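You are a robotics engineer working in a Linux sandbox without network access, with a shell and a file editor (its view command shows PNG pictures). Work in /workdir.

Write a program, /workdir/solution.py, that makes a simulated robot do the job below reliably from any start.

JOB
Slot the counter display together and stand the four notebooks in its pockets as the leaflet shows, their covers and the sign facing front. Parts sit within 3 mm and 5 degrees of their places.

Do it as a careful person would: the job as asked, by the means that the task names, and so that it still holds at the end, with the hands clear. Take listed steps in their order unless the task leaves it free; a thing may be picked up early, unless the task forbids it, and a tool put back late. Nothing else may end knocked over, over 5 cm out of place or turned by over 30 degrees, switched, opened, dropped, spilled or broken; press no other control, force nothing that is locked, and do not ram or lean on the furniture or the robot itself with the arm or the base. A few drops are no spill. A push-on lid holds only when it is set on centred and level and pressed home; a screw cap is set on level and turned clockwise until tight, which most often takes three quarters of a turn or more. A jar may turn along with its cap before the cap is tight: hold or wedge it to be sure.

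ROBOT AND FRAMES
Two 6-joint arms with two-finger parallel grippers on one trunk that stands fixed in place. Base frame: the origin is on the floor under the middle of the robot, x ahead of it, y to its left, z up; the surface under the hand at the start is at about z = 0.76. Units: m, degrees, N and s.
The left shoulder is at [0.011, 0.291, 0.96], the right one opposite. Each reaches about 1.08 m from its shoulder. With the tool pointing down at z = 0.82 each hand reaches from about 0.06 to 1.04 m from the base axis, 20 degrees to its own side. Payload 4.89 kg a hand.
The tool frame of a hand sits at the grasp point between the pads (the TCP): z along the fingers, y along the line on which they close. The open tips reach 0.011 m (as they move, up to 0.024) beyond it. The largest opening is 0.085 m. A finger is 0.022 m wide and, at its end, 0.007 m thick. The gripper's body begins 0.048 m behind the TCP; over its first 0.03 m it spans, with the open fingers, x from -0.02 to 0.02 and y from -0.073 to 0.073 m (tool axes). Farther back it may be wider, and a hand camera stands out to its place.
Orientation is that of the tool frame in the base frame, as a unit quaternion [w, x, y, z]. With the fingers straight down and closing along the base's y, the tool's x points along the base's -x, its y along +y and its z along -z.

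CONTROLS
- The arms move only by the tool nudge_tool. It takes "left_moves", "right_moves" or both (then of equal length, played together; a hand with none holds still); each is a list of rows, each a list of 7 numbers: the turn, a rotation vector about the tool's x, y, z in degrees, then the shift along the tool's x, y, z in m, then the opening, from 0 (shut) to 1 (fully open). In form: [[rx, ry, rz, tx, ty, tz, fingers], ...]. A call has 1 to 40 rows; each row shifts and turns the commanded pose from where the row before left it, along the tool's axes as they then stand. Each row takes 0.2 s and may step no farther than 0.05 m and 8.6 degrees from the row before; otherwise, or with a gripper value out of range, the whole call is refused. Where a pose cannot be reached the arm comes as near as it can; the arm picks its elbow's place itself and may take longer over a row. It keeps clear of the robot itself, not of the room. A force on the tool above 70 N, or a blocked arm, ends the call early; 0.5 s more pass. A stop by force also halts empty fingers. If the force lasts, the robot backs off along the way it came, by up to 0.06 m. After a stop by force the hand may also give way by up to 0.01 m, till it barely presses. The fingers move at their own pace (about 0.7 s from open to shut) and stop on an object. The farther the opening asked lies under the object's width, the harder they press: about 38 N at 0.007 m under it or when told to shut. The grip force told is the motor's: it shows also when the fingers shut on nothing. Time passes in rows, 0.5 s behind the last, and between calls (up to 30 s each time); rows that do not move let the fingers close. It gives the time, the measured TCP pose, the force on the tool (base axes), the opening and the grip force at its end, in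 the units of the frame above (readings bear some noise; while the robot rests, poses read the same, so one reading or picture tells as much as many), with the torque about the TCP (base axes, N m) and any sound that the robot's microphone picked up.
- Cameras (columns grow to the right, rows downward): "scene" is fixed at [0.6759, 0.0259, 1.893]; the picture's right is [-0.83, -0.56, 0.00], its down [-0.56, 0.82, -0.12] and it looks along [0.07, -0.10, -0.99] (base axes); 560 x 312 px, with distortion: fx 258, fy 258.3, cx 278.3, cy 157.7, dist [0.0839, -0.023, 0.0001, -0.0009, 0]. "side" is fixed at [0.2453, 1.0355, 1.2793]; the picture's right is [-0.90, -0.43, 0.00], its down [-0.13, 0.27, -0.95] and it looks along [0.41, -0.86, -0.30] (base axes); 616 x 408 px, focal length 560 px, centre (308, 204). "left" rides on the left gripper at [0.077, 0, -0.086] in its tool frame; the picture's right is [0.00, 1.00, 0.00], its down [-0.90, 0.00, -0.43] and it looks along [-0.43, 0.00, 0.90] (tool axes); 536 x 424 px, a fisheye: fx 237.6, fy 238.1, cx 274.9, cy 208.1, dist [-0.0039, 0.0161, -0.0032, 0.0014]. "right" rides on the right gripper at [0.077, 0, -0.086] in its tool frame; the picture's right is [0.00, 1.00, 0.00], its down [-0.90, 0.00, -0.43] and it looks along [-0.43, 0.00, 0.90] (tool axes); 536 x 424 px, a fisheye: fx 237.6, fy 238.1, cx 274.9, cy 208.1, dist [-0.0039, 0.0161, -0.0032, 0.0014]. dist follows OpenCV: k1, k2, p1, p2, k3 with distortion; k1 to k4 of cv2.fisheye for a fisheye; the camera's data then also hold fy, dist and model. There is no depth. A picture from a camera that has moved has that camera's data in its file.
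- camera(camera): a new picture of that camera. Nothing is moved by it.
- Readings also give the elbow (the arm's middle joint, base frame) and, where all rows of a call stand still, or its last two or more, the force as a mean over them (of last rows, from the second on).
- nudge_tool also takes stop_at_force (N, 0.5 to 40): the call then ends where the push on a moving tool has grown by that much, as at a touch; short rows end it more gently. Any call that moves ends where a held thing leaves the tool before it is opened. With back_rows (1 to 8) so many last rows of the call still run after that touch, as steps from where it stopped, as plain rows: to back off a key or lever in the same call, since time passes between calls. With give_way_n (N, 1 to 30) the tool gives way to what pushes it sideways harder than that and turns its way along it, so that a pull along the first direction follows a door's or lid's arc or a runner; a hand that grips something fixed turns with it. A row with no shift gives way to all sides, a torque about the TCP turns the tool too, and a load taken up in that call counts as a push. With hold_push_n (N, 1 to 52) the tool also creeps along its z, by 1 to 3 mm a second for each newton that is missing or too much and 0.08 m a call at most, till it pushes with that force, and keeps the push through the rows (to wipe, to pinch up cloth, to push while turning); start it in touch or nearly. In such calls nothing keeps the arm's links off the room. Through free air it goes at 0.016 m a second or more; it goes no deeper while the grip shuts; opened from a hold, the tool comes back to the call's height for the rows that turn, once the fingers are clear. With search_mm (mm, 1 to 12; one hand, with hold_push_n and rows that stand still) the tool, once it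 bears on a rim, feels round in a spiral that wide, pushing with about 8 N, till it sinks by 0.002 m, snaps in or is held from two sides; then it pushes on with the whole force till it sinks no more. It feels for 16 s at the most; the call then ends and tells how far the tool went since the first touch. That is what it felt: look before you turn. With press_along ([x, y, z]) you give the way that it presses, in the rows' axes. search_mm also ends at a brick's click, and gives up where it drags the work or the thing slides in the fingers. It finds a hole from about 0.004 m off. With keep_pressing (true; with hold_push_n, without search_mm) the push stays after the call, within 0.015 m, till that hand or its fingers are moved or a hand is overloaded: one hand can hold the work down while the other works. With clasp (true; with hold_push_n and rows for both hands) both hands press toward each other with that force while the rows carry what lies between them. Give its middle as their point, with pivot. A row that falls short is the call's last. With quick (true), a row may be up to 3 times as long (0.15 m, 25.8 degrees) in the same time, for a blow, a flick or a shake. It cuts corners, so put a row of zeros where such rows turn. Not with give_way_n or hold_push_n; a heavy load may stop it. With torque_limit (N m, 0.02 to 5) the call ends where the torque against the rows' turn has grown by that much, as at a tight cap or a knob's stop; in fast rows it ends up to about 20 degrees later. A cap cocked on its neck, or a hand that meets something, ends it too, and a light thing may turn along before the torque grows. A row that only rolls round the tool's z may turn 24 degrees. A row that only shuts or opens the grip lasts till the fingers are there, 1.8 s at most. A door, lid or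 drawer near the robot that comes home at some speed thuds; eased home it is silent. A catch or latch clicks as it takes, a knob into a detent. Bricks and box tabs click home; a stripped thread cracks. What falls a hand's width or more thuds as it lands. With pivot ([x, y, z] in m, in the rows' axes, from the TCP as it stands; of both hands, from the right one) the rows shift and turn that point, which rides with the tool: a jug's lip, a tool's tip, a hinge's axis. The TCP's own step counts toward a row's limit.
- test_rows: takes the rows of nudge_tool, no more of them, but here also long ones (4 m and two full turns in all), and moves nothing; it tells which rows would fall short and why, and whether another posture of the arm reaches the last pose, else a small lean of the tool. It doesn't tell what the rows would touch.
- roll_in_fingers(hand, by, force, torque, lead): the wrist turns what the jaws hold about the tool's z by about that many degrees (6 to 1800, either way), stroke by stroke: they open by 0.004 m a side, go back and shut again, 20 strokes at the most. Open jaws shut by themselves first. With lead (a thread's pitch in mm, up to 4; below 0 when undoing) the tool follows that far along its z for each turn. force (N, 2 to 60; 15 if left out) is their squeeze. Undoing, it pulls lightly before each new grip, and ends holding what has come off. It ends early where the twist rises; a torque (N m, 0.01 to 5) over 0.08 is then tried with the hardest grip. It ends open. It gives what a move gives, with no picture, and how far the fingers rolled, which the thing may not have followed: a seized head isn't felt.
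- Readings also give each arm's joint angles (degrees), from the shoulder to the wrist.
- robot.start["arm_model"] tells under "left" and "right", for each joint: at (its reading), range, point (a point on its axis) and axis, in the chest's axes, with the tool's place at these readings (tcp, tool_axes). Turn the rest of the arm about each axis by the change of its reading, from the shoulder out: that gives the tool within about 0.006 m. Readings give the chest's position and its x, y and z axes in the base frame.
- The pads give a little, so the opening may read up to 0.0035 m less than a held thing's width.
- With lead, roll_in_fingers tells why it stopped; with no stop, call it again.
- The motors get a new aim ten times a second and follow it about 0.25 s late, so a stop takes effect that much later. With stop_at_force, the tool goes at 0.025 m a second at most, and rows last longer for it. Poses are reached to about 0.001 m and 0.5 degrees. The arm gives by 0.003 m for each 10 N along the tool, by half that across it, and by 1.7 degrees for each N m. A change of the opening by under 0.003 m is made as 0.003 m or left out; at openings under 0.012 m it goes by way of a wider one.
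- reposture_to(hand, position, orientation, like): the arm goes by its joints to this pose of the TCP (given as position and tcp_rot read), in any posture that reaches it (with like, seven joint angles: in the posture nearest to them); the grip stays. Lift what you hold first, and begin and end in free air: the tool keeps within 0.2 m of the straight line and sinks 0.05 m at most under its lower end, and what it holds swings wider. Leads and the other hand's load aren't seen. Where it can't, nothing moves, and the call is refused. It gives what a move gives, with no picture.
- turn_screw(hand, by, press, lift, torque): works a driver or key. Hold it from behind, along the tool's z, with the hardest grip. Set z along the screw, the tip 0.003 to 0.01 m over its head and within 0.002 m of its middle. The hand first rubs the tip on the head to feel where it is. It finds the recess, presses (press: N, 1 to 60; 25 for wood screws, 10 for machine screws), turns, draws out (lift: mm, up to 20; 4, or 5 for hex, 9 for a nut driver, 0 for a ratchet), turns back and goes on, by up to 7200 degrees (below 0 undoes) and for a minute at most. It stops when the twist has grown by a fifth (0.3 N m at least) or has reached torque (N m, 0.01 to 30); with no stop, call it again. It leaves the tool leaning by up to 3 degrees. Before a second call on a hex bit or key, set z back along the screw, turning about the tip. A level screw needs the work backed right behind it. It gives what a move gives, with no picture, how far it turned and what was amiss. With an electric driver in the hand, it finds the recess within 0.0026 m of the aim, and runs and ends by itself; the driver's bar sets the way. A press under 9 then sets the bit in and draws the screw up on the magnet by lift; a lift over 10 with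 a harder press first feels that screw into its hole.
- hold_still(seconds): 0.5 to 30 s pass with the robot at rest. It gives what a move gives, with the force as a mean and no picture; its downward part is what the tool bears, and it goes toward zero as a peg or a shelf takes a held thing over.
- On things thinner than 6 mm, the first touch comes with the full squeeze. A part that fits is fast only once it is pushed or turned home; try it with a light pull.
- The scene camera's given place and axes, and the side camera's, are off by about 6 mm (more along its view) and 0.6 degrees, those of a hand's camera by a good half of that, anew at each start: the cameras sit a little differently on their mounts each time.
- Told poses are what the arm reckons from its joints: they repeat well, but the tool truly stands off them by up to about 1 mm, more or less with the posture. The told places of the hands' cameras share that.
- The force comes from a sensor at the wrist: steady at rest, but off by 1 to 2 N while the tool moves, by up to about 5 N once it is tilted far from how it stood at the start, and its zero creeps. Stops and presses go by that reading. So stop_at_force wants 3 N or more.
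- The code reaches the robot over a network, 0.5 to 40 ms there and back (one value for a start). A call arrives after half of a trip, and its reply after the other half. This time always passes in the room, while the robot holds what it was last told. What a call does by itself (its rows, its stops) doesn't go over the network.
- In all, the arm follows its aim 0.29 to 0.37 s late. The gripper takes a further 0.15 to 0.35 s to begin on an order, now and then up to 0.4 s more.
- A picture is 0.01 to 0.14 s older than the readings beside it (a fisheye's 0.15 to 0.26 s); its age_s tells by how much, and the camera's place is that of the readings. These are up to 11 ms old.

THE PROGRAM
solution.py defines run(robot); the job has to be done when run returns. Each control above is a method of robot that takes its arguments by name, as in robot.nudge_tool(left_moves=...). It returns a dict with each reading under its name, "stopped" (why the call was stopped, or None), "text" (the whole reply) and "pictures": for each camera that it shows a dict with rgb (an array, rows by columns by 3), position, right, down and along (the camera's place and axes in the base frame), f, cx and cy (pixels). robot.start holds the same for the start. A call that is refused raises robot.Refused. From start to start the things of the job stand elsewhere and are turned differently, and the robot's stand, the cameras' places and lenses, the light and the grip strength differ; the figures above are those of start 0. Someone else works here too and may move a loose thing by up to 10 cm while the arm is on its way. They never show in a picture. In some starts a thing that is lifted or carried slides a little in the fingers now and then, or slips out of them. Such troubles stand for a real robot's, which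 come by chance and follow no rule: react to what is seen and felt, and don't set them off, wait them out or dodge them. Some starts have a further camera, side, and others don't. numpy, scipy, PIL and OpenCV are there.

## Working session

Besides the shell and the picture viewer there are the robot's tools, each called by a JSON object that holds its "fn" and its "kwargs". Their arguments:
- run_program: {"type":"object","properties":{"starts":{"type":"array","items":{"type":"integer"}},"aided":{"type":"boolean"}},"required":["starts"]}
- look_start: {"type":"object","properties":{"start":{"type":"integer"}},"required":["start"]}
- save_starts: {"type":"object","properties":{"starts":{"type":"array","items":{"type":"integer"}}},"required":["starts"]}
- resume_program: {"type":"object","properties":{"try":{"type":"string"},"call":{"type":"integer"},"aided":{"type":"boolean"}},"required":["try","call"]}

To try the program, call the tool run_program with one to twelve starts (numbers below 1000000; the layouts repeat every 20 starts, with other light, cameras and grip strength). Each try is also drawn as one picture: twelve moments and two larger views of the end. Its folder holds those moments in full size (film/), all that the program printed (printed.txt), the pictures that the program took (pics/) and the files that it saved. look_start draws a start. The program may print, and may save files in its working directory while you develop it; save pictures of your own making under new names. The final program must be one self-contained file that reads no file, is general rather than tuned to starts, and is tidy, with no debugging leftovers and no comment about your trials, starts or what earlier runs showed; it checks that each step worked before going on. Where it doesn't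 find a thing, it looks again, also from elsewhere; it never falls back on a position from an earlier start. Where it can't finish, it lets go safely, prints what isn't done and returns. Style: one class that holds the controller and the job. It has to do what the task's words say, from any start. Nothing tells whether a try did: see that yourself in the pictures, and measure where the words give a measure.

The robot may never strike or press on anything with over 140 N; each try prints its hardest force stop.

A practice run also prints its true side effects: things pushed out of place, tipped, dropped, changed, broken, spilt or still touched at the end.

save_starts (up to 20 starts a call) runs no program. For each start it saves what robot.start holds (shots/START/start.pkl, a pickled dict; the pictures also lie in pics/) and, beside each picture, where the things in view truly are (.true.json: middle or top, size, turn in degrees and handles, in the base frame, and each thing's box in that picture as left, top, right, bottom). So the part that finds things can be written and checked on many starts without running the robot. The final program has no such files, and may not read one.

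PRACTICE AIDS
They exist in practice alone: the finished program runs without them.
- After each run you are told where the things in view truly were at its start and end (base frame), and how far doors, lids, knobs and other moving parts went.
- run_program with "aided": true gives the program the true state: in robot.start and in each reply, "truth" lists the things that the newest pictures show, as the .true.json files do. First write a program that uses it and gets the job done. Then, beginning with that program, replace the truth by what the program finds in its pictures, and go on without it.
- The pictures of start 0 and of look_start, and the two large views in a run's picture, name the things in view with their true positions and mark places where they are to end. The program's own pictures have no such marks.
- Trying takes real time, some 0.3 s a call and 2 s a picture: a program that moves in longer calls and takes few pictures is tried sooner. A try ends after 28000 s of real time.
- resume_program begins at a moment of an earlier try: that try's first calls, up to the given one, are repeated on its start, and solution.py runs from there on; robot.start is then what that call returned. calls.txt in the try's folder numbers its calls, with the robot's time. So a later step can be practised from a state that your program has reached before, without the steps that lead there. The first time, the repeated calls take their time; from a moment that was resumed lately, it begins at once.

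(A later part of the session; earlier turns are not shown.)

{"fn": "run_program", "kwargs": {"starts": [202,203,107,111,112,124], "aided": true}}

```text
start 202: the program ran to its end; ended at 1259 s after 485 calls; force stops 0; side effects: none; picture: runs/079_start202/film.png
truly, at the start (base frame, m): plywood cheek middle [0.782, -0.276, 0.816], turned -127.0 degrees; plywood cheek middle [0.758, -0.308, 0.816], turned -127.0 degrees; plywood cheek middle [0.734, -0.34, 0.816], turned -127.0 degrees; low cross panel middle [0.717, 0.218, 0.795], turned -83.0 degrees; medium cross panel middle [0.767, 0.224, 0.808], turned -83.0 degrees; tall cross panel middle [0.816, 0.229, 0.82], turned -83.0 degrees; display sign middle [0.863, 0.235, 0.881], turned -83.0 degrees; green display notebook middle [0.662, -0.452, 0.841], turned -98.0 degrees; purple display notebook middle [0.712, -0.459, 0.841], turned -98.0 degrees; red display notebook middle [0.761, -0.466, 0.841], turned -98.0 degrees; orange display notebook middle [0.811, -0.472, 0.841], turned -98.0 degrees; notebook holder middle [0.737, -0.462, 0.781], turned -98.0 degrees; cheek holder middle [0.758, -0.308, 0.773], turned -127.0 degrees; panel holder middle [0.792, 0.227, 0.775], turned -83.0 degrees
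truly, at the end (base frame, m): plywood cheek middle [0.8, 0.022, 0.812], turned -90.0 degrees; plywood cheek middle [0.8, -0.081, 0.812], turned -90.0 degrees; plywood cheek middle [0.8, -0.184, 0.812], turned -90.0 degrees; low cross panel middle [0.768, -0.08, 0.808], turned -90.0 degrees; medium cross panel middle [0.784, -0.081, 0.82], turned -90.0 degrees; tall cross panel middle [0.8, -0.081, 0.833], turned -90.0 degrees; display sign middle [0.83, -0.081, 0.893], turned -90.0 degrees; green display notebook middle [0.776, -0.132, 0.853], turned -90.0 degrees; purple display notebook middle [0.791, -0.131, 0.883], turned -90.0 degrees; red display notebook middle [0.776, -0.029, 0.853], turned -90.0 degrees; orange display notebook middle [0.791, -0.029, 0.883], turned -90.0 degrees
The display is complete.

start 203: the program ran to its end; ended at 1262 s after 481 calls; force stops 0; side effects: none; picture: runs/079_start203/film.png
truly, at the start (base frame, m): plywood cheek middle [0.754, -0.147, 0.816], turned -91.0 degrees; plywood cheek middle [0.753, -0.187, 0.816], turned -91.0 degrees; plywood cheek middle [0.753, -0.227, 0.816], turned -91.0 degrees; low cross panel middle [0.574, 0.33, 0.795], turned -95.0 degrees; medium cross panel middle [0.624, 0.326, 0.808], turned -95.0 degrees; tall cross panel middle [0.674, 0.321, 0.82], turned -95.0 degrees; display sign middle [0.721, 0.316, 0.881], turned -95.0 degrees; green display notebook middle [0.773, -0.376, 0.841], turned -74.0 degrees; purple display notebook middle [0.821, -0.362, 0.841], turned -74.0 degrees; red display notebook middle [0.869, -0.348, 0.841], turned -74.0 degrees; orange display notebook middle [0.917, -0.334, 0.841], turned -74.0 degrees; cheek holder middle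 [0.753, -0.187, 0.773], turned -91.0 degrees; notebook holder middle [0.845, -0.355, 0.781], turned -74.0 degrees; panel holder middle [0.649, 0.323, 0.775], turned -95.0 degrees; display base middle [0.75, 0.02, 0.785], turned -90.0 degrees
truly, at the end (base frame, m): plywood cheek middle [0.75, 0.127, 0.812], turned -91.0 degrees; plywood cheek middle [0.748, 0.024, 0.812], turned -92.0 degrees; plywood cheek middle [0.746, -0.079, 0.812], turned -92.0 degrees; low cross panel middle [0.716, 0.026, 0.808], turned -91.0 degrees; medium cross panel middle [0.732, 0.025, 0.82], turned -91.0 degrees; tall cross panel middle [0.748, 0.024, 0.833], turned -91.0 degrees; display sign middle [0.778, 0.024, 0.893], turned -91.0 degrees; green display notebook middle [0.722, -0.026, 0.853], turned -91.0 degrees; purple display notebook middle [0.739, -0.027, 0.883], turned -91.0 degrees; red display notebook middle [0.725, 0.077, 0.853], turned -92.0 degrees; orange display notebook middle [0.741, 0.076, 0.883], turned -91.0 degrees; panel holder middle [0.649, 0.323, 0.775], turned -95.0 degrees
The display is complete.

start 107: the program ran to its end; ended at 1263 s after 462 calls; force stops 0; side effects: none; picture: runs/079_start107/film.png
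truly, at the start (base frame, m): plywood cheek middle [0.721, -0.057, 0.816], turned -75.0 degrees; plywood cheek middle [0.732, -0.095, 0.816], turned -75.0 degrees; plywood cheek middle [0.743, -0.134, 0.816], turned -75.0 degrees; low cross panel middle [0.531, 0.427, 0.795], turned -88.0 degrees; medium cross panel middle [0.581, 0.429, 0.808], turned -88.0 degrees; tall cross panel middle [0.631, 0.431, 0.82], turned -88.0 degrees; display sign middle [0.678, 0.432, 0.881], turned -88.0 degrees; green display notebook middle [0.591, -0.236, 0.841], turned -100.0 degrees; purple display notebook middle [0.64, -0.245, 0.841], turned -100.0 degrees; red display notebook middle [0.69, -0.253, 0.841], turned -100.0 degrees; orange display notebook middle [0.739, -0.261, 0.841], turned -100.0 degrees; notebook holder middle [0.665, -0.249, 0.781], turned -100.0 degrees; cheek holder middle [0.732, -0.095, 0.773], turned -75.0 degrees; panel holder middle [0.606, 0.43, 0.775], turned -88.0 degrees; display base middle [0.7, 0.12, 0.785], turned -90.0 degrees
truly, at the end (base frame, m): plywood cheek middle [0.7, 0.222, 0.812], turned -90.0 degrees; plywood cheek middle [0.7, 0.119, 0.812], turned -90.0 degrees; plywood cheek middle [0.7, 0.016, 0.812], turned -90.0 degrees; low cross panel middle [0.668, 0.12, 0.808], turned -90.0 degrees; medium cross panel middle [0.684, 0.119, 0.82], turned -90.0 degrees; tall cross panel middle [0.7, 0.119, 0.833], turned -90.0 degrees; display sign middle [0.73, 0.119, 0.893], turned -90.0 degrees; green display notebook middle [0.675, 0.069, 0.853], turned -90.0 degrees; purple display notebook middle [0.691, 0.067, 0.883], turned -90.0 degrees; red display notebook middle [0.676, 0.171, 0.853], turned -90.0 degrees; orange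 display notebook middle [0.692, 0.171, 0.883], turned -90.0 degrees; panel holder middle [0.606, 0.43, 0.775], turned -88.0 degrees; notebook holder middle [0.665, -0.249, 0.781], turned -100.0 degrees
The display is complete.

start 111: the program ran to its end; ended at 1435 s after 496 calls; force stops 0; side effects: none; picture: runs/079_start111/film.png
truly, at the start (base frame, m): plywood cheek middle [0.806, -0.231, 0.816], turned -111.0 degrees; plywood cheek middle [0.791, -0.268, 0.816], turned -111.0 degrees; plywood cheek middle [0.777, -0.306, 0.816], turned -111.0 degrees; low cross panel middle [0.55, 0.244, 0.795], turned -64.0 degrees; medium cross panel middle [0.595, 0.266, 0.808], turned -64.0 degrees; tall cross panel middle [0.64, 0.288, 0.82], turned -64.0 degrees; display sign middle [0.682, 0.309, 0.881], turned -64.0 degrees; green display notebook middle [0.745, -0.448, 0.841], turned -84.0 degrees; purple display notebook middle [0.795, -0.443, 0.841], turned -84.0 degrees; red display notebook middle [0.844, -0.437, 0.841], turned -84.0 degrees; orange display notebook middle [0.894, -0.432, 0.841], turned -84.0 degrees; notebook holder middle [0.819, -0.44, 0.781], turned -84.0 degrees; panel holder middle [0.618, 0.277, 0.775], turned -64.0 degrees; cheek holder middle [0.791, -0.268, 0.773], turned -111.0 degrees; display base middle [0.75, -0.03, 0.785], turned -90.0 degrees
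truly, at the end (base frame, m): plywood cheek middle [0.75, 0.073, 0.812], turned -90.0 degrees; plywood cheek middle [0.75, -0.03, 0.812], turned -90.0 degrees; plywood cheek middle [0.75, -0.133, 0.812], turned -90.0 degrees; low cross panel middle [0.718, -0.029, 0.808], turned -90.0 degrees; medium cross panel middle [0.734, -0.029, 0.82], turned -90.0 degrees; tall cross panel middle [0.75, -0.03, 0.833], turned -90.0 degrees; display sign middle [0.78, -0.03, 0.893], turned -90.0 degrees; green display notebook middle [0.726, -0.08, 0.853], turned -90.0 degrees; purple display notebook middle [0.742, -0.081, 0.883], turned -90.0 degrees; red display notebook middle [0.726, 0.022, 0.853], turned -90.0 degrees; orange display notebook middle [0.742, 0.022, 0.883], turned -90.0 degrees; panel holder middle [0.618, 0.277, 0.775], turned -64.0 degrees
the left cheek left the fingers; trying again
The display is complete.

start 112: the program ran to its end; ended at 1277 s after 473 calls; force stops 0; side effects: none; picture: runs/079_start112/film.png
truly, at the start (base frame, m): plywood cheek middle [0.757, -0.106, 0.816], turned -96.0 degrees; plywood cheek middle [0.753, -0.146, 0.816], turned -96.0 degrees; plywood cheek middle [0.749, -0.186, 0.816], turned -96.0 degrees; low cross panel middle [0.567, 0.355, 0.795], turned -96.0 degrees; medium cross panel middle [0.616, 0.35, 0.808], turned -96.0 degrees; tall cross panel middle [0.666, 0.344, 0.82], turned -96.0 degrees; display sign middle [0.713, 0.339, 0.881], turned -96.0 degrees; green display notebook middle [0.579, -0.304, 0.841], turned -85.0 degrees; purple display notebook middle [0.629, -0.3, 0.841], turned -85.0 degrees; red display notebook middle [0.679, -0.295, 0.841], turned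 -85.0 degrees; orange display notebook middle [0.729, -0.291, 0.841], turned -85.0 degrees; panel holder middle [0.641, 0.347, 0.775], turned -96.0 degrees; display base middle [0.75, 0.07, 0.785], turned -90.0 degrees; notebook holder middle [0.654, -0.298, 0.781], turned -85.0 degrees; cheek holder middle [0.753, -0.146, 0.773], turned -96.0 degrees
truly, at the end (base frame, m): plywood cheek middle [0.749, 0.171, 0.812], turned -90.0 degrees; plywood cheek middle [0.75, 0.068, 0.812], turned -90.0 degrees; plywood cheek middle [0.75, -0.035, 0.812], turned -90.0 degrees; low cross panel middle [0.718, 0.069, 0.808], turned -90.0 degrees; medium cross panel middle [0.734, 0.068, 0.82], turned -90.0 degrees; tall cross panel middle [0.75, 0.068, 0.833], turned -90.0 degrees; display sign middle [0.78, 0.068, 0.893], turned -90.0 degrees; green display notebook middle [0.725, 0.017, 0.853], turned -90.0 degrees; purple display notebook middle [0.74, 0.018, 0.883], turned -90.0 degrees; red display notebook middle [0.725, 0.12, 0.853], turned -90.0 degrees; orange display notebook middle [0.741, 0.12, 0.883], turned -90.0 degrees; panel holder middle [0.641, 0.347, 0.775], turned -96.0 degrees; notebook holder middle [0.654, -0.298, 0.781], turned -85.0 degrees
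The display is complete.

start 124: the program ran to its end; ended at 1463 s after 481 calls; force stops 0; side effects: none; picture: runs/079_start124/film.png
truly, at the start (base frame, m): plywood cheek middle [0.695, -0.102, 0.816], turned -101.0 degrees; plywood cheek middle [0.688, -0.141, 0.816], turned -101.0 degrees; plywood cheek middle [0.68, -0.181, 0.816], turned -101.0 degrees; low cross panel middle [0.624, 0.401, 0.795], turned -108.0 degrees; medium cross panel middle [0.672, 0.386, 0.808], turned -108.0 degrees; tall cross panel middle [0.719, 0.37, 0.82], turned -108.0 degrees; display sign middle [0.764, 0.356, 0.881], turned -108.0 degrees; green display notebook middle [0.815, -0.297, 0.841], turned -114.0 degrees; purple display notebook middle [0.861, -0.317, 0.841], turned -114.0 degrees; red display notebook middle [0.906, -0.338, 0.841], turned -114.0 degrees; orange display notebook middle [0.952, -0.359, 0.841], turned -114.0 degrees; cheek holder middle [0.688, -0.141, 0.773], turned -101.0 degrees; panel holder middle [0.695, 0.378, 0.775], turned -108.0 degrees
truly, at the end (base frame, m): plywood cheek middle [0.799, 0.171, 0.812], turned -90.0 degrees; plywood cheek middle [0.799, 0.068, 0.812], turned -90.0 degrees; plywood cheek middle [0.799, -0.035, 0.812], turned -90.0 degrees; low cross panel middle [0.767, 0.069, 0.808], turned -90.0 degrees; medium cross panel middle [0.783, 0.069, 0.82], turned -90.0 degrees; tall cross panel middle [0.799, 0.068, 0.833], turned -90.0 degrees; display sign middle [0.829, 0.068, 0.893], turned -90.0 degrees; green display notebook middle [0.774, 0.016, 0.853], turned -90.0 degrees; purple display notebook middle [0.791, 0.017, 0.883], turned -90.0 degrees; red display notebook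 middle [0.774, 0.12, 0.853], turned -90.0 degrees; orange display notebook middle [0.789, 0.119, 0.883], turned -90.0 degrees; panel holder middle [0.695, 0.378, 0.775], turned -108.0 degrees
the sign left the fingers; trying again
The display is complete.
```

```bash
cd /workdir && for r in runs/079_*; do echo == $r; grep -hE "!!!|pushed" $r/log.txt | cut -c1-220; done; cat src/z_dbg.py | head -150
```

```text
== runs/079_start107
[ 64  147s] pushed left cheek vs seat [0.3  0.15 1.13] [ 0.17  0.03 -0.22] | in hand [0.06 0.14 0.07] [-0.02 -0.05 -0.03] | holder [ 0.19  0.02 -0.44] [-0.03 -0.05  0.02] sup 0.81 vs truth [ 1.09 -0.52 -0.46] yaw -0.4 ti
[100  241s] pushed middle cheek vs seat [0.04 0.33 0.46] [-1.18 -0.19  0.25] | in hand [0.17 0.12 0.22] [-0.19 -0.16 -0.18] | holder [0.14 0.25 0.06] [-0.    0.09  0.01] sup 0.76 vs truth [-1.43  1.42 -1.54] yaw -0.1 til
[136  324s] pushed right cheek vs seat [0.29 0.22 0.34] [-0.11  0.07 -0.2 ] | in hand [ 0.16 -0.29 -0.49] [-0.07 -0.05 -0.09] | holder [ 0.14 -0.04 -0.15] [ 0.   -0.03 -0.02] sup 0.80 vs truth [-1.    1.34 -1.74] yaw -0.
[172  414s] pushed low panel vs seat [-0.91 -0.22 16.8 ] [-0.13  1.99 -0.01] | in hand [-0.54  0.22  0.22] [ 0.01  1.74 -0.03] | holder [ 0.22 -0.05  0.27] [ 0.03 -0.03 -0.06] sup 0.87 vs truth [0.47 0.11 0.5 ] yaw -0.4 
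[211  545s] pushed medium panel vs seat [0.36 0.33 0.45] [ 0.33 -0.63  0.04] | in hand [0.94 0.13 1.45] [ 0.33 -0.03  0.08] | holder [-0.05 -0.48  0.51] [ 0.01  0.07 -0.04] sup 0.77 vs truth [ 0.68 -0.64  0.93] yaw -0.3 
[282  742s] pushed tall panel vs seat [-0.04 -0.13 31.09] [ 0.02  0.82 -0.13] | in hand [-2.6   0.08  0.76] [ 0.06  1.42 -0.02] | holder [0.04 0.27 0.73] [0.12 0.02 0.04] sup 0.78 vs truth [ 0.3  -0.    0.09] yaw -0.4 ti
[425 1133s] pushed sign vs seat [ 0.14  0.5  -0.16] [ 0.16  0.08 -0.25] | in hand [ 0.36  0.04 -0.33] [-0.05 -0.02 -0.02] | holder [ 0.49 -0.47  0.19] [-0.05 -0.04  0.02] sup 0.84 vs truth [ 0.95  0.07 -2.15] yaw -0.4 ti
== runs/079_start111
[ 44  115s] !!! FAIL RuntimeError('the left cheek left the fingers')
[ 54  195s] !!! hunt left cheek True lead 2 at [ 807.29 -232.8   815.9 ] normal [0.36 0.93 0.  ] up [-0. -0.  1.] sup 0.73 vs truth [ 0.29 -0.8  -0.1 ] yaw -0.2 tilt 0 case 17
[ 77  289s] pushed left cheek vs seat [-0.17  0.12  0.65] [ 0.21 -0.08  0.1 ] | in hand [ 0.73 -0.09  0.26] [ 0.22 -0.34  0.02] | holder [0.28 0.04 0.05] [ 0.02 -0.08  0.04] sup 0.77 vs truth [ 0.48  0.06 -1.49] yaw 0.1 
[109  368s] pushed middle cheek vs seat [0.04 0.04 0.46] [-0.08 -0.04  0.26] | in hand [-0.29  0.1  -0.13] [-0.09  0.21  0.03] | holder [-0.06  0.23 -0.27] [ 0.01 -0.02  0.01] sup 0.79 vs truth [ 0.83  0.35 -1.61] yaw 0.
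[142  445s] pushed right cheek vs seat [0.21 0.08 0.53] [ 0.15 -0.21  0.3 ] | in hand [-0.01 -0.11  0.23] [0.1  0.04 0.13] | holder [-0.2  -0.34 -0.19] [-0.03 -0.01  0.05] sup 0.80 vs truth [ 0.61 -0.36 -1.49] yaw 0.3 ti
[178  536s] pushed low panel vs seat [-0.57 -0.22  4.43] [-0.21  2.1  -0.08] | in hand [-1.47  0.26  2.36] [-0.06  2.77 -0.05] | holder [-0.15  0.11 -0.01] [-0.04 -0.15 -0.1 ] sup 0.85 vs truth [-0.41 -1.    0.2 ] yaw -0
[179  539s] !!! set_right low panel [ 1.8 -2.9  3.7]
[182  540s] pushed low panel vs seat [-0.19 -0.    1.15] [ 0.11  0.48 -0.17] | in hand [-0.29 -0.46  0.59] [0.07 0.87 0.03] | holder [-0.4  -0.25 -0.  ] [-0.02 -0.   -0.04] sup 0.85 vs truth [-0.74 -0.8  -0.07] yaw -0.4 
[220  666s] pushed medium panel vs seat [-0.29 -0.28 17.32] [0.42 3.8  0.03] | in hand [-4.53 -0.    2.31] [0.01 3.98 0.07] | holder [-0.01  0.07  0.39] [0.04 0.09 0.01] sup 0.82 vs truth [ 0.03 -0.88 -0.14] yaw -0.2 til
[221  669s] !!! set_right medium panel [ 0.   1.3 -0.8]
[224  671s] pushed medium panel vs seat [ 0.18  0.41 14.22] [ 0.52  4.37 -0.01] | in hand [-6.48 -0.29  3.75] [-0.    5.09  0.01] | holder [ 0.   -0.49 -0.39] [-0.02  0.09 -0.  ] sup 0.81 vs truth [-0.24 -0.21  0.36] yaw
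[225  674s] !!! set_right medium panel [-0.7  2.2  0. ]
[228  676s] pushed medium panel vs seat [-0.61  0.62 10.49] [0.29 5.24 0.19] | in hand [-6.59 -0.07  1.99] [-0.3   6.13  0.04] | holder [0.15 0.17 0.04] [-0.02 -0.    0.04] sup 0.90 vs truth [ 0.28  0.16 -0.38] yaw 0.0 t
[229  679s] !!! set_right medium panel [-0.5 -3.5  1.8]
[297  862s] pushed tall panel vs seat [ 0.75 -0.15 31.24] [ 0.13 -0.34 -0.05] | in hand [-0.63  0.23  0.9 ] [0.08 0.01 0.05] | holder [0.17 0.07 0.05] [ 0.06 -0.   -0.06] sup 0.85 vs truth [ 0.25  0.18 -1.05] yaw -0.4 ti
[445 1283s] pushed sign vs seat [-0.33  0.01 -0.62] [0.19 0.12 0.01] | in hand [ 0.06 -0.06 -0.22] [-0.01  0.05 -0.1 ] | holder [ 0.43 -0.41  0.32] [-0.02 -0.06 -0.11] sup 0.79 vs truth [-0.37 -1.93 -2.75] yaw -0.2 tilt 
== runs/079_start112
[ 56  140s] pushed left cheek vs seat [-0.15  0.38  1.29] [0.14 0.66 0.11] | in hand [-0.04 -0.13  0.19] [-0.12  0.22  0.16] | holder [ 0.42 -0.09 -0.04] [-0.04 -0.1   0.01] sup 0.81 vs truth [-0.45  0.73 -1.53] yaw 0.0 
[ 94  228s] pushed middle cheek vs seat [0.35 0.31 0.37] [ 1.65  0.12 -0.06] | in hand [-0.88 -0.09  0.05] [-0.03  0.63 -0.  ] | holder [-0.12 -0.22  0.22] [-0.04 -0.    0.02] sup 0.80 vs truth [ 0.18  0.91 -1.23] yaw -0
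[130  314s] pushed right cheek vs seat [0.29 0.39 0.5 ] [ 1.33 -0.33 -0.39] | in hand [-0.48  0.03  0.24] [ 0.08  0.6  -0.18] | holder [-0.27 -0.14 -0.15] [ 0.02  0.02 -0.08] sup 0.83 vs truth [-0.67  0.13 -1.11] yaw -0.
[170  415s] pushed low panel vs seat [-0.07 -0.15  3.35] [-0.13  1.54  0.  ] | in hand [-1.43 -0.1   2.73] [-0.2   2.09 -0.17] | holder [ 0.01  0.1  -0.03] [-0.08 -0.16 -0.08] sup 0.89 vs truth [-0.16 -0.4   0.14] yaw -0
[209  545s] pushed medium panel vs seat [-0.29 -0.39 17.31] [ 0.34  3.19 -0.04] | in hand [-3.41  0.19  1.12] [ 0.21  3.48 -0.05] | holder [-0.07  0.46  0.69] [-0.14  0.15 -0.08] sup 0.85 vs truth [ 0.41 -0.37 -1.1 ] yaw
[210  547s] !!! set_right medium panel [-0.9 -1.3  1. ]
[213  549s] pushed medium panel vs seat [ 0.61  0.14 13.61] [0.02 1.72 0.07] | in hand [-1.57  0.07  2.18] [-0.07  1.71  0.09] | holder [-0.07  0.93  1.77] [ 0.02 -0.01 -0.1 ] sup 0.85 vs truth [ 0.07 -1.31  0.  ] yaw -0
[283  740s] pushed tall panel vs seat [-0.02 -0.32 29.59] [-0.01  1.27  0.06] | in hand [-2.23  0.14  0.73] [ 0.1   1.51 -0.11] | holder [-0.13  0.36  1.45] [-0.02  0.03  0.04] sup 0.92 vs truth [0.2  0.41 0.06] yaw -0.1
[372  993s] !!! get_past True
[402 1064s] !!! get_past True
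[431 1134s] pushed sign vs seat [ 0.15 -0.04 -0.49] [ 0.14  0.08 -0.24] | in hand [0.13 0.67 0.17] [ 0.17 -0.02 -0.07] | holder [0.46 0.42 0.69] [ 0.06 -0.02 -0.  ] sup 0.85 vs truth [-0.52  0.12 -1.63] yaw -0.1 tilt 0 c
== runs/079_start124
[ 61  162s] pushed left cheek vs seat [-0.55  0.1   0.19] [-0.19  0.2  -0.36] | in hand [-1.65  0.14  1.55] [0.15 0.73 0.17] | holder [-1.37  0.51 -0.27] [-0.02 -0.01  0.18] sup 0.80 vs truth [ 0.2  -0.41 -0.7 ] yaw -0.1
[ 96  254s] pushed middle cheek vs seat [-0.37  0.28  1.83] [-0.99  1.8   0.07] | in hand [-1.86  0.22  1.63] [ 0.02  1.8  -0.03] | holder [ 0.15  0.4  -0.03] [-0.01 -0.02 -0.03] sup 0.79 vs truth [-0.19  0.08 -0.28] yaw
[ 97  257s] !!! set_right middle cheek [0.8 0.4 2.9]
[100  258s] pushed middle cheek vs seat [-0.14  0.41  0.33] [-0.02  0.01  0.01] | in hand [-0.61  0.05 -0.54] [-0.1   0.2   0.07] | holder [-0.2   0.12 -0.23] [-0.02  0.02  0.06] sup 0.78 vs truth [-0.62  0.53 -0.99] yaw
[137  345s] pushed right cheek vs seat [ 0.11 -0.05  0.17] [-1.01  0.13 -0.1 ] | in hand [-0.22  0.01  0.02] [-0.06  0.45 -0.05] | holder [-0.09  0.13 -0.03] [-0.01  0.03 -0.02] sup 0.75 vs truth [-0.22 -0.14 -0.94] yaw 
[174  440s] pushed low panel vs seat [ 0.57 -0.15  0.48] [-0.21 -0.12  0.04] | in hand [-0.26  0.11  1.35] [ 0.02  0.33 -0.01] | holder [-0.2  -0.05  0.  ] [ 0.09 -0.09 -0.02] sup 0.84 vs truth [-0.47  0.07 -0.44] yaw 0.
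[215  573s] pushed medium panel vs seat [0.49 0.68 0.37] [ 0.21  0.42 -0.03] | in hand [-0.65  0.07  0.84] [0.02 0.68 0.01] | holder [-0.22  0.4   0.45] [-0.01  0.15  0.11] sup 0.85 vs truth [ 0.52  0.21 -0.9 ] yaw 0.3 t
[239  662s] !!! FAIL RuntimeError('the sign left the fingers')
[249  799s] !!! hunt sign True lead 1 at [765.37 356.2  879.98] normal [ 0.95 -0.3   0.02] up [-0.02  0.01  1.  ] sup 0.76 vs truth [ 0.37  0.2  -1.02] yaw 0.4 tilt 1 case 48
[297  940s] pushed tall panel vs seat [ 1.45 -0.18 27.45] [-0.14  1.04 -0.03] | in hand [-1.49 -0.07 -0.53] [-0.03  1.2  -0.08] | holder [0.03 0.6  0.37] [-0.07 -0.05 -0.01] sup 0.85 vs truth [-0.34 -1.06 -2.27] yaw 0.2 
[409 1256s] !!! get_past True
[438 1327s] pushed sign vs seat [0.01 2.27 1.07] [ 0.23  0.41 -0.01] | in hand [-1.43 -0.02 -0.46] [-0.01  0.57 -0.08] | holder [-0.54  0.74 -0.61] [ 0.   -0.04  0.07] sup 0.87 vs truth [ 0.56 -0.15 -1.91] yaw 0.3 tilt 1
[439 1330s] !!! set_right sign [-1.3 -1.6  3.3]
[442 1331s] pushed sign vs seat [0.33 0.19 0.49] [ 0.08  0.12 -0.1 ] | in hand [-0.94 -0.7   0.43] [0.01 0.22 0.09] | holder [-0.18  0.54  0.2 ] [-0.   -0.    0.14] sup 0.87 vs truth [-0.43 -0.28 -1.27] yaw 0.3 tilt 0 ca
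== runs/079_start202
[ 57  141s] pushed left cheek vs seat [-0.21  0.15  1.66] [-0.22  0.5   0.  ] | in hand [-0.09  0.04  0.  ] [-0.07 -0.04  0.03] | holder [ 0.16  0.31 -0.09] [ 0.02 -0.1   0.15] sup 0.85 vs truth [-0.65  0.88 -0.88] yaw -
[ 97  230s] pushed middle cheek vs seat [0.06 0.08 0.35] [-0.14 -0.05 -0.31] | in hand [ 0.08 -0.13  0.16] [-0.06  0.15  0.1 ] | holder [-0.1   0.1   0.03] [-0.01 -0.04  0.  ] sup 0.83 vs truth [-1.03  0.54 -0.67] yaw -0
[131  306s] pushed right cheek vs seat [0.13 0.06 0.31] [ 0.09 -0.04 -0.15] | in hand [-0.28 -0.01 -0.11] [-0.06 -0.08 -0.05] | holder [-0.15  0.04 -0.07] [-0.   -0.02 -0.02] sup 0.83 vs truth [-1.24  0.42 -0.62] yaw -0.
[167  396s] pushed low panel vs seat [-0.16  0.2   1.8 ] [-0.12  0.81 -0.05] | in hand [-0.17  0.08  0.64] [ 0.12  1.27 -0.11] | holder [-0.11 -0.17 -0.22] [ 0.   -0.14 -0.05] sup 0.88 vs truth [ 0.9  -0.51 -0.65] yaw 0.
[205  510s] pushed medium panel vs seat [ 1.58  0.08 38.9 ] [-0.11 -2.26  0.18] | in hand [2.98 0.18 3.61] [-0.03 -2.21  0.02] | holder [ 0.08 -0.49  0.79] [0.07 0.03 0.03] sup 0.90 vs truth [ 0.96 -0.61  0.49] yaw 0.4 t
[206  513s] !!! set_right medium panel [-1.2 -1.8 -0.4]
[211  522s] pushed medium panel vs seat [0.83 0.12 9.08] [-0.16 -0.38 -0.02] | in hand [-0.48  0.08 -0.2 ] [-0.07 -0.06  0.15] | holder [ 0.06  0.3  -0.75] [0.01 0.02 0.02] sup 0.69 vs truth [ 1.1   0.2  -0.05] yaw 0.2 t
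[282  704s] pushed tall panel vs seat [-0.7   0.21 24.93] [ 0.25  3.64 -0.08] | in hand [-5.99 -0.32 -0.54] [-0.16  3.93 -0.09] | holder [-0.2   0.82  0.06] [-0.1  -0.01 -0.01] sup 0.85 vs truth [ 0.86  0.32 -2.66] yaw 0
[283  707s] !!! set_right tall panel [-0.3  0.9 -1.8]
[286  710s] pushed tall panel vs seat [1.05 0.16 3.07] [0.23 0.45 0.11] | in hand [-2.58 -0.07  1.59] [-0.11  1.26 -0.07] | holder [ 0.4  -1.17 -0.47] [ 0.14 -0.1  -0.11] sup 0.83 vs truth [ 1.08 -0.87 -0.9 ] yaw 0.1 til
[442 1118s] pushed sign vs seat [0.83 1.82 0.17] [0.38 0.   0.09] | in hand [1.46 0.14 0.35] [ 0.01 -0.37 -0.13] | holder [ 0.08  0.26 -0.2 ] [-0.    0.02 -0.13] sup 0.35 vs truth [ 0.28  0.07 -0.94] yaw 0.0 tilt 0 case 
[443 1120s] !!! set_right sign [ 0.5 -3.3  0.5]
[446 1122s] !!! pushed UNSEEN sign vs seat [ 0.48  0.81 -0.13] [ 0.28 -0.13  0.07] | in hand [-0.  0.  0.] [ 0. -0.  0.] | holder [-0.02 -0.57  0.26] [ 0.03 -0.   -0.03] sup 0.47 vs truth [-0.56  0.02 -0.98] yaw -0.1 til
== runs/079_start203
[ 53  129s] pushed left cheek vs seat [-0.3   0.35  1.28] [ 0.09 -0.01  0.34] | in hand [-0.29  0.32  0.12] [-0.1   0.13 -0.05] | holder [-0.02  0.36  0.19] [-0.17  0.07  0.04] sup 0.82 vs truth [ 0.12 -0.46 -0.31] yaw 0
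[ 85  210s] pushed middle cheek vs seat [0.22 0.4  0.41] [-1.09 -0.33  0.08] | in hand [-0.07  0.06  0.64] [ 0.07  0.15 -0.  ] | holder [ 0.19  0.2  -0.17] [-0.   -0.04 -0.02] sup 0.77 vs truth [ 0.08 -0.48 -0.73] yaw -0
[119  289s] pushed right cheek vs seat [-0.08  0.62  0.24] [-0.32  0.07  0.67] | in hand [-0.05 -0.48  0.48] [0.09 0.19 0.26] | holder [ 0.   -0.33 -0.07] [-0.02 -0.05 -0.  ] sup 0.74 vs truth [-0.05 -1.01 -0.63] yaw 0.5
[157  384s] pushed low panel vs seat [-0.44  0.04 12.38] [ 0.21  4.01 -0.11] | in hand [-2.36  0.1   2.45] [-0.06  4.49 -0.13] | holder [-0.19 -0.07  0.  ] [-0.06 -0.1  -0.05] sup 0.80 vs truth [-0.68  0.1  -0.47] yaw -0
[158  386s] !!! set_right low panel [-1.5  0.9  0. ]
[161  388s] pushed low panel vs seat [-0.57  0.4  11.95] [-0.1   4.03  0.05] | in hand [-2.14  0.05  2.04] [-0.04  4.2  -0.16] | holder [-0.94  0.78  0.17] [ 0.05 -0.04 -0.51] sup 0.78 vs truth [-0.17  0.23 -0.75] yaw -0
[162  390s] !!! set_right low panel [-0.7 -1.4 -3.5]
[165  392s] pushed low panel vs seat [-0.57  0.39 12.07] [0.12 4.38 0.16] | in hand [-2.56 -0.27  1.7 ] [0.02 4.61 0.06] | holder [-0.58  0.77 -0.22] [-0.03  0.08 -0.13] sup 0.79 vs truth [-0.78 -0.05  0.19] yaw -0.7 til
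[166  394s] !!! set_right low panel [-0.5 -0.7 -3.4]
[208  521s] pushed medium panel vs seat [ 0.18 -0.07 18.13] [0.11 2.46 0.06] | in hand [-2.8   0.07 -0.69] [ 0.03  2.86 -0.12] | holder [0.16 0.23 0.69] [-0.12  0.07 -0.14] sup 0.80 vs truth [-0.49 -0.69 -2.78] yaw -0.0 
[209  524s] !!! set_right medium panel [-0.1 -2.2  1.2]
[212  525s] pushed medium panel vs seat [-0.1   0.28 17.39] [-0.02  2.36  0.22] | in hand [-1.64  0.19 -0.32] [-0.12  2.51  0.12] | holder [ 0.17  0.37 -0.53] [-0.07  0.05 -0.04] sup 0.79 vs truth [ 0.2  -0.87 -4.03] yaw
[213  528s] !!! set_right medium panel [ 0.5 -1.8  1.6]
[216  529s] pushed medium panel vs seat [-0.02 -0.1  16.66] [0.23 2.91 0.01] | in hand [-3.7  -0.19  2.84] [0.1  3.52 0.09] | holder [-0.14  0.7   0.62] [-0.03  0.01 -0.03] sup 0.78 vs truth [-0.48 -1.57 -3.16] yaw -0.2 
[217  531s] !!! set_right medium panel [-0.1 -2.1  1.6]
[288  724s] pushed tall panel vs seat [ 0.56 -0.12 28.63] [-0.18  1.13 -0.06] | in hand [-1.32 -0.04 -0.11] [ 0.02  1.41 -0.01] | holder [-0.17  0.22  0.5 ] [-0.14 -0.02 -0.  ] sup 0.86 vs truth [-0.84 -0.22 -1.9 ] yaw -
[411 1061s] !!! get_past True
[445 1139s] pushed sign vs seat [-0.55  1.31  0.14] [0.04 0.28 0.11] | in hand [-0.88 -0.08 -0.57] [-0.09  0.27 -0.16] | holder [-0.18 -0.08 -0.34] [-0.01 -0.04 -0.01] sup 0.84 vs truth [-0.42  0.12 -1.65] yaw -0.0 tilt 


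# ================================================================ DEBUG APPENDIX (not in the final program)
import os, pickle, sys, time, traceback
np.set_printoptions(precision=2, suppress=True, linewidth=200)
LOG = []


def all_bodies(J):
    return [J.base] + J.racks + J.parts + [J.leaflet]


def all_seats(J):
    return [s for r in J.racks for s in r.seats] + [p.home for p in J.parts]


def dump_state(J):
    B, S = all_bodies(J), all_seats(J)
    idx = lambda L, x: next((i for i, y in enumerate(L) if y is x), None)
    return dict(bodies=[dict(pose=b.pose.copy(), on=idx(B, b.on), seat=idx(S, getattr(b, 'seat', None)), done=getattr(b, 'done', None), flat=getattr(b, 'play', None) is FLAT_PLAY) for b in B],
                used=[idx(B, b) for b in J.bodies], table=J.table, aim=dict(J.aim), opening=dict(J.opening),
                held={h: v and dict(vars(v), part=idx(B, v.part)) for h, v in J.held.items()},
                mounts={h: m.pose.copy() for h, m in J.mounts.items()},
                reading={k: v for k, v in J.reading.items() if k not in ('pictures', 'truth')})


def load_state(J, d):
    B, S = all_bodies(J), all_seats(J)
    for b, e in zip(B, d['bodies']):
        b.pose, b.on = e['pose'].copy(), None if e['on'] is None else B[e['on']]
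        if e['done'] is not None:
            b.seat, b.done = None if e['seat'] is None else S[e['seat']], e['done']
            b.play = FLAT_PLAY if e.get('flat') else FREE_PLAY
    J.bodies = [B[i] for i in d['used']]
    J.table, J.aim, J.opening, J.reading = d['table'], dict(d['aim']), dict(d['opening']), d['reading']
    J.held = {h: v and Record(**dict(v, part=B[v['part']])) for h, v in d['held'].items()}
    for h in HANDS:
        J.mounts[h].pose = d['mounts'][h].copy()


def yaw_of(pose):
    return np.degrees(np.arctan2(pose[1, 0], pose[0, 0]))


def mmdeg(pose):
    s = to_step(pose)
    return '%s %s' % (s[:3] / MM, s[3:] / DEG)


class Spy:
    def __init__(self, robot):
        self.robot, self.start, self.Refused, self.n, self.truth, self.t = robot, robot.start, robot.Refused, 0, None, 0
        self.known = {}

    def __getattr__(self, name):
        def call(**k):
            r = getattr(self.robot, name)(**k)
            self.n += 1
            self.t = r.get('time', self.t)
            if r.get('truth'):
                self.truth = r['truth']
                for t in self.truth:
                    if 'holder' in t['name'] or 'base' in t['name']:
                        old = self.known.get(t['name'], t)
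                        if np.linalg.norm(np.subtract(t['centre'], old['centre'])) > 0.0035 or abs(t['yaw'] - old['yaw']) > 1.5:
                            LOG.append('[%3d %4.0fs] ### MOVED %s %s %s -> %s %s' % (self.n, self.t, t['name'], old['centre'], old['yaw'], t['centre'], t['yaw']))
                    self.known[t['name']] = t
            return r
        return call


class Debug(DisplayBuilder):
    depth, npic, ncase = 0, 0, 0

    def log(self, *a):
        line = '[%3d %4.0fs] ' % (self.robot.n, self.robot.t) + ' '.join(map(str, a))
        LOG.append(line)
        if '!!!!' in line or 'LOST' in line or 'Traceback' in line:
            print(line[:330], flush=True)

    def case(self, kind, state, **more):
        if hasattr(self, "run_dir"):
            return
        self.ncase += 1
        pickle.dump(dict(kind=kind, before=state, after=dump_state(self), **more), open('case_%03d_%s.pkl' % (self.ncase, kind), 'wb'))

    def look(self, hand):
        view = super().look(hand)
        self.npic += 1
        view.index = self.npic
        lens = dict(view.lens, rgb=cv2.imencode('.png', view.lens['rgb'])[1])
        pickle.dump(dict(lens=lens, hand=hand, balls=view.balls, truth=self.robot.truth), open('view_%03d.pkl' % self.npic, 'wb'))
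        return view

    def send(self, paths, **options):
        r = super().send(paths, **options)
        self.watch(paths)
        for hand, poses in paths.items():
            e = inverse(poses[-1]) @ self.tool(hand)
            d, a = apart(poses[-1], self.tool(hand))
            lines = [l for l in self.reading['text'].split('\n') if l.split(':')[0] not in self.reading and l.strip()]
            if getattr(self, 'tipping', None) and len(paths) == 2:
                self.log('  arc', hand, self.force(hand), (r or '')[:50], self.tool(hand)[:3, 3] / MM, self.where(self.tipping))
            elif (r and not (options.get('stop_at_force') and 'changed by' in r and (self.held[hand] or not self.opening[hand]))) or (not r and (d > 2.5 * MM or a > 0.8)) or lines:
                self.log('  send', hand, len(poses), {k: v for k, v in options.items() if k != 'press_along'}, 'err', mmdeg(e), 'F', self.force(hand), 'gap %.1f' % (self.gap(hand) / MM), (r or '')[:110], [l[:200] for l in lines if not r or r not in l])
        return r

    def watch(self, paths):
        seen = self.__dict__.setdefault('seen', {})
        for t in self.robot.truth or []:
            if 'display notebook' in t['name']:
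                part = next(p for p in self.parts if p.name.split()[0] == t['name'].split()[0])
                old = seen.get(t['name'])
                if old and (np.linalg.norm(np.subtract(t['centre'], old['centre'])) > 0.0025 or abs(t.get('tilt', 0) - old.get('tilt', 0)) > 1.5) and part.on:
                    room = {h: body_clearance(self.robot_balls(h), part, 0.3) / MM for h in HANDS}
                    self.log('### NUDGED', part.name, old['centre'], old.get('tilt'), '->', t['centre'], t.get('tilt'), list(paths), 'room %.0f %.0f' % tuple(room.values()))
                    old = None
                seen[t['name']] = (old or t) if part.on else None

    def versus(self, body):
        if not self.robot.truth:
            return ''
        key = body.name.replace('rack', 'holder').split()
        c = carry(body.pose, (body.shape.low + body.shape.high) / 2)
        T = [t for t in self.robot.truth if key[-1] in t['name'] and (key[0] in t['name'] or key[-1] == 'cheek') and ('holder' in t['name']) == ('holder' in key)]
        if not T:
            return ''
        t = min(T, key=lambda t: np.linalg.norm(c - t['centre']))
        return 'vs truth %s yaw %.1f tilt %s' % ((c - t['centre']) / MM, (yaw_of(body.pose) - t['yaw'] + 45) % 90 - 45, t.get('tilt'))

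    def find(self, views, body, near=None):
        s = dump_state(self)
        r = super().find(views, body, near)
        self.case('find', s, views=[v.index for v in views], body=body.name, near=near)
        self.log('find', body.name, 'score %.2f' % r, body.pose[:3, 3] / MM, '%.1f' % yaw_of(body.pose), self.versus(body), 'case', self.ncase)
        return r

    def locate(self, views, body):
        s, p = dump_state(self), body.pose
        r = super().locate(views, body)
        self.case('locate', s, views=[v.index for v in views], body=body.name)
        m = family(body, self.bodies)
        self.log('locate', body.name, r, 'agree', agreement(views, m, self.bodies, np.eye(4)[None])[:, 0], 'sup', np.array([b.support for b in m]), 'moved', mmdeg(inverse(p) @ body.pose), self.versus(body), 'case', self.ncase)
        return r

    def calibrate(self, hand):
        s, n = dump_state(self), self.npic
        try:
            return super().calibrate(hand)
        finally:
```

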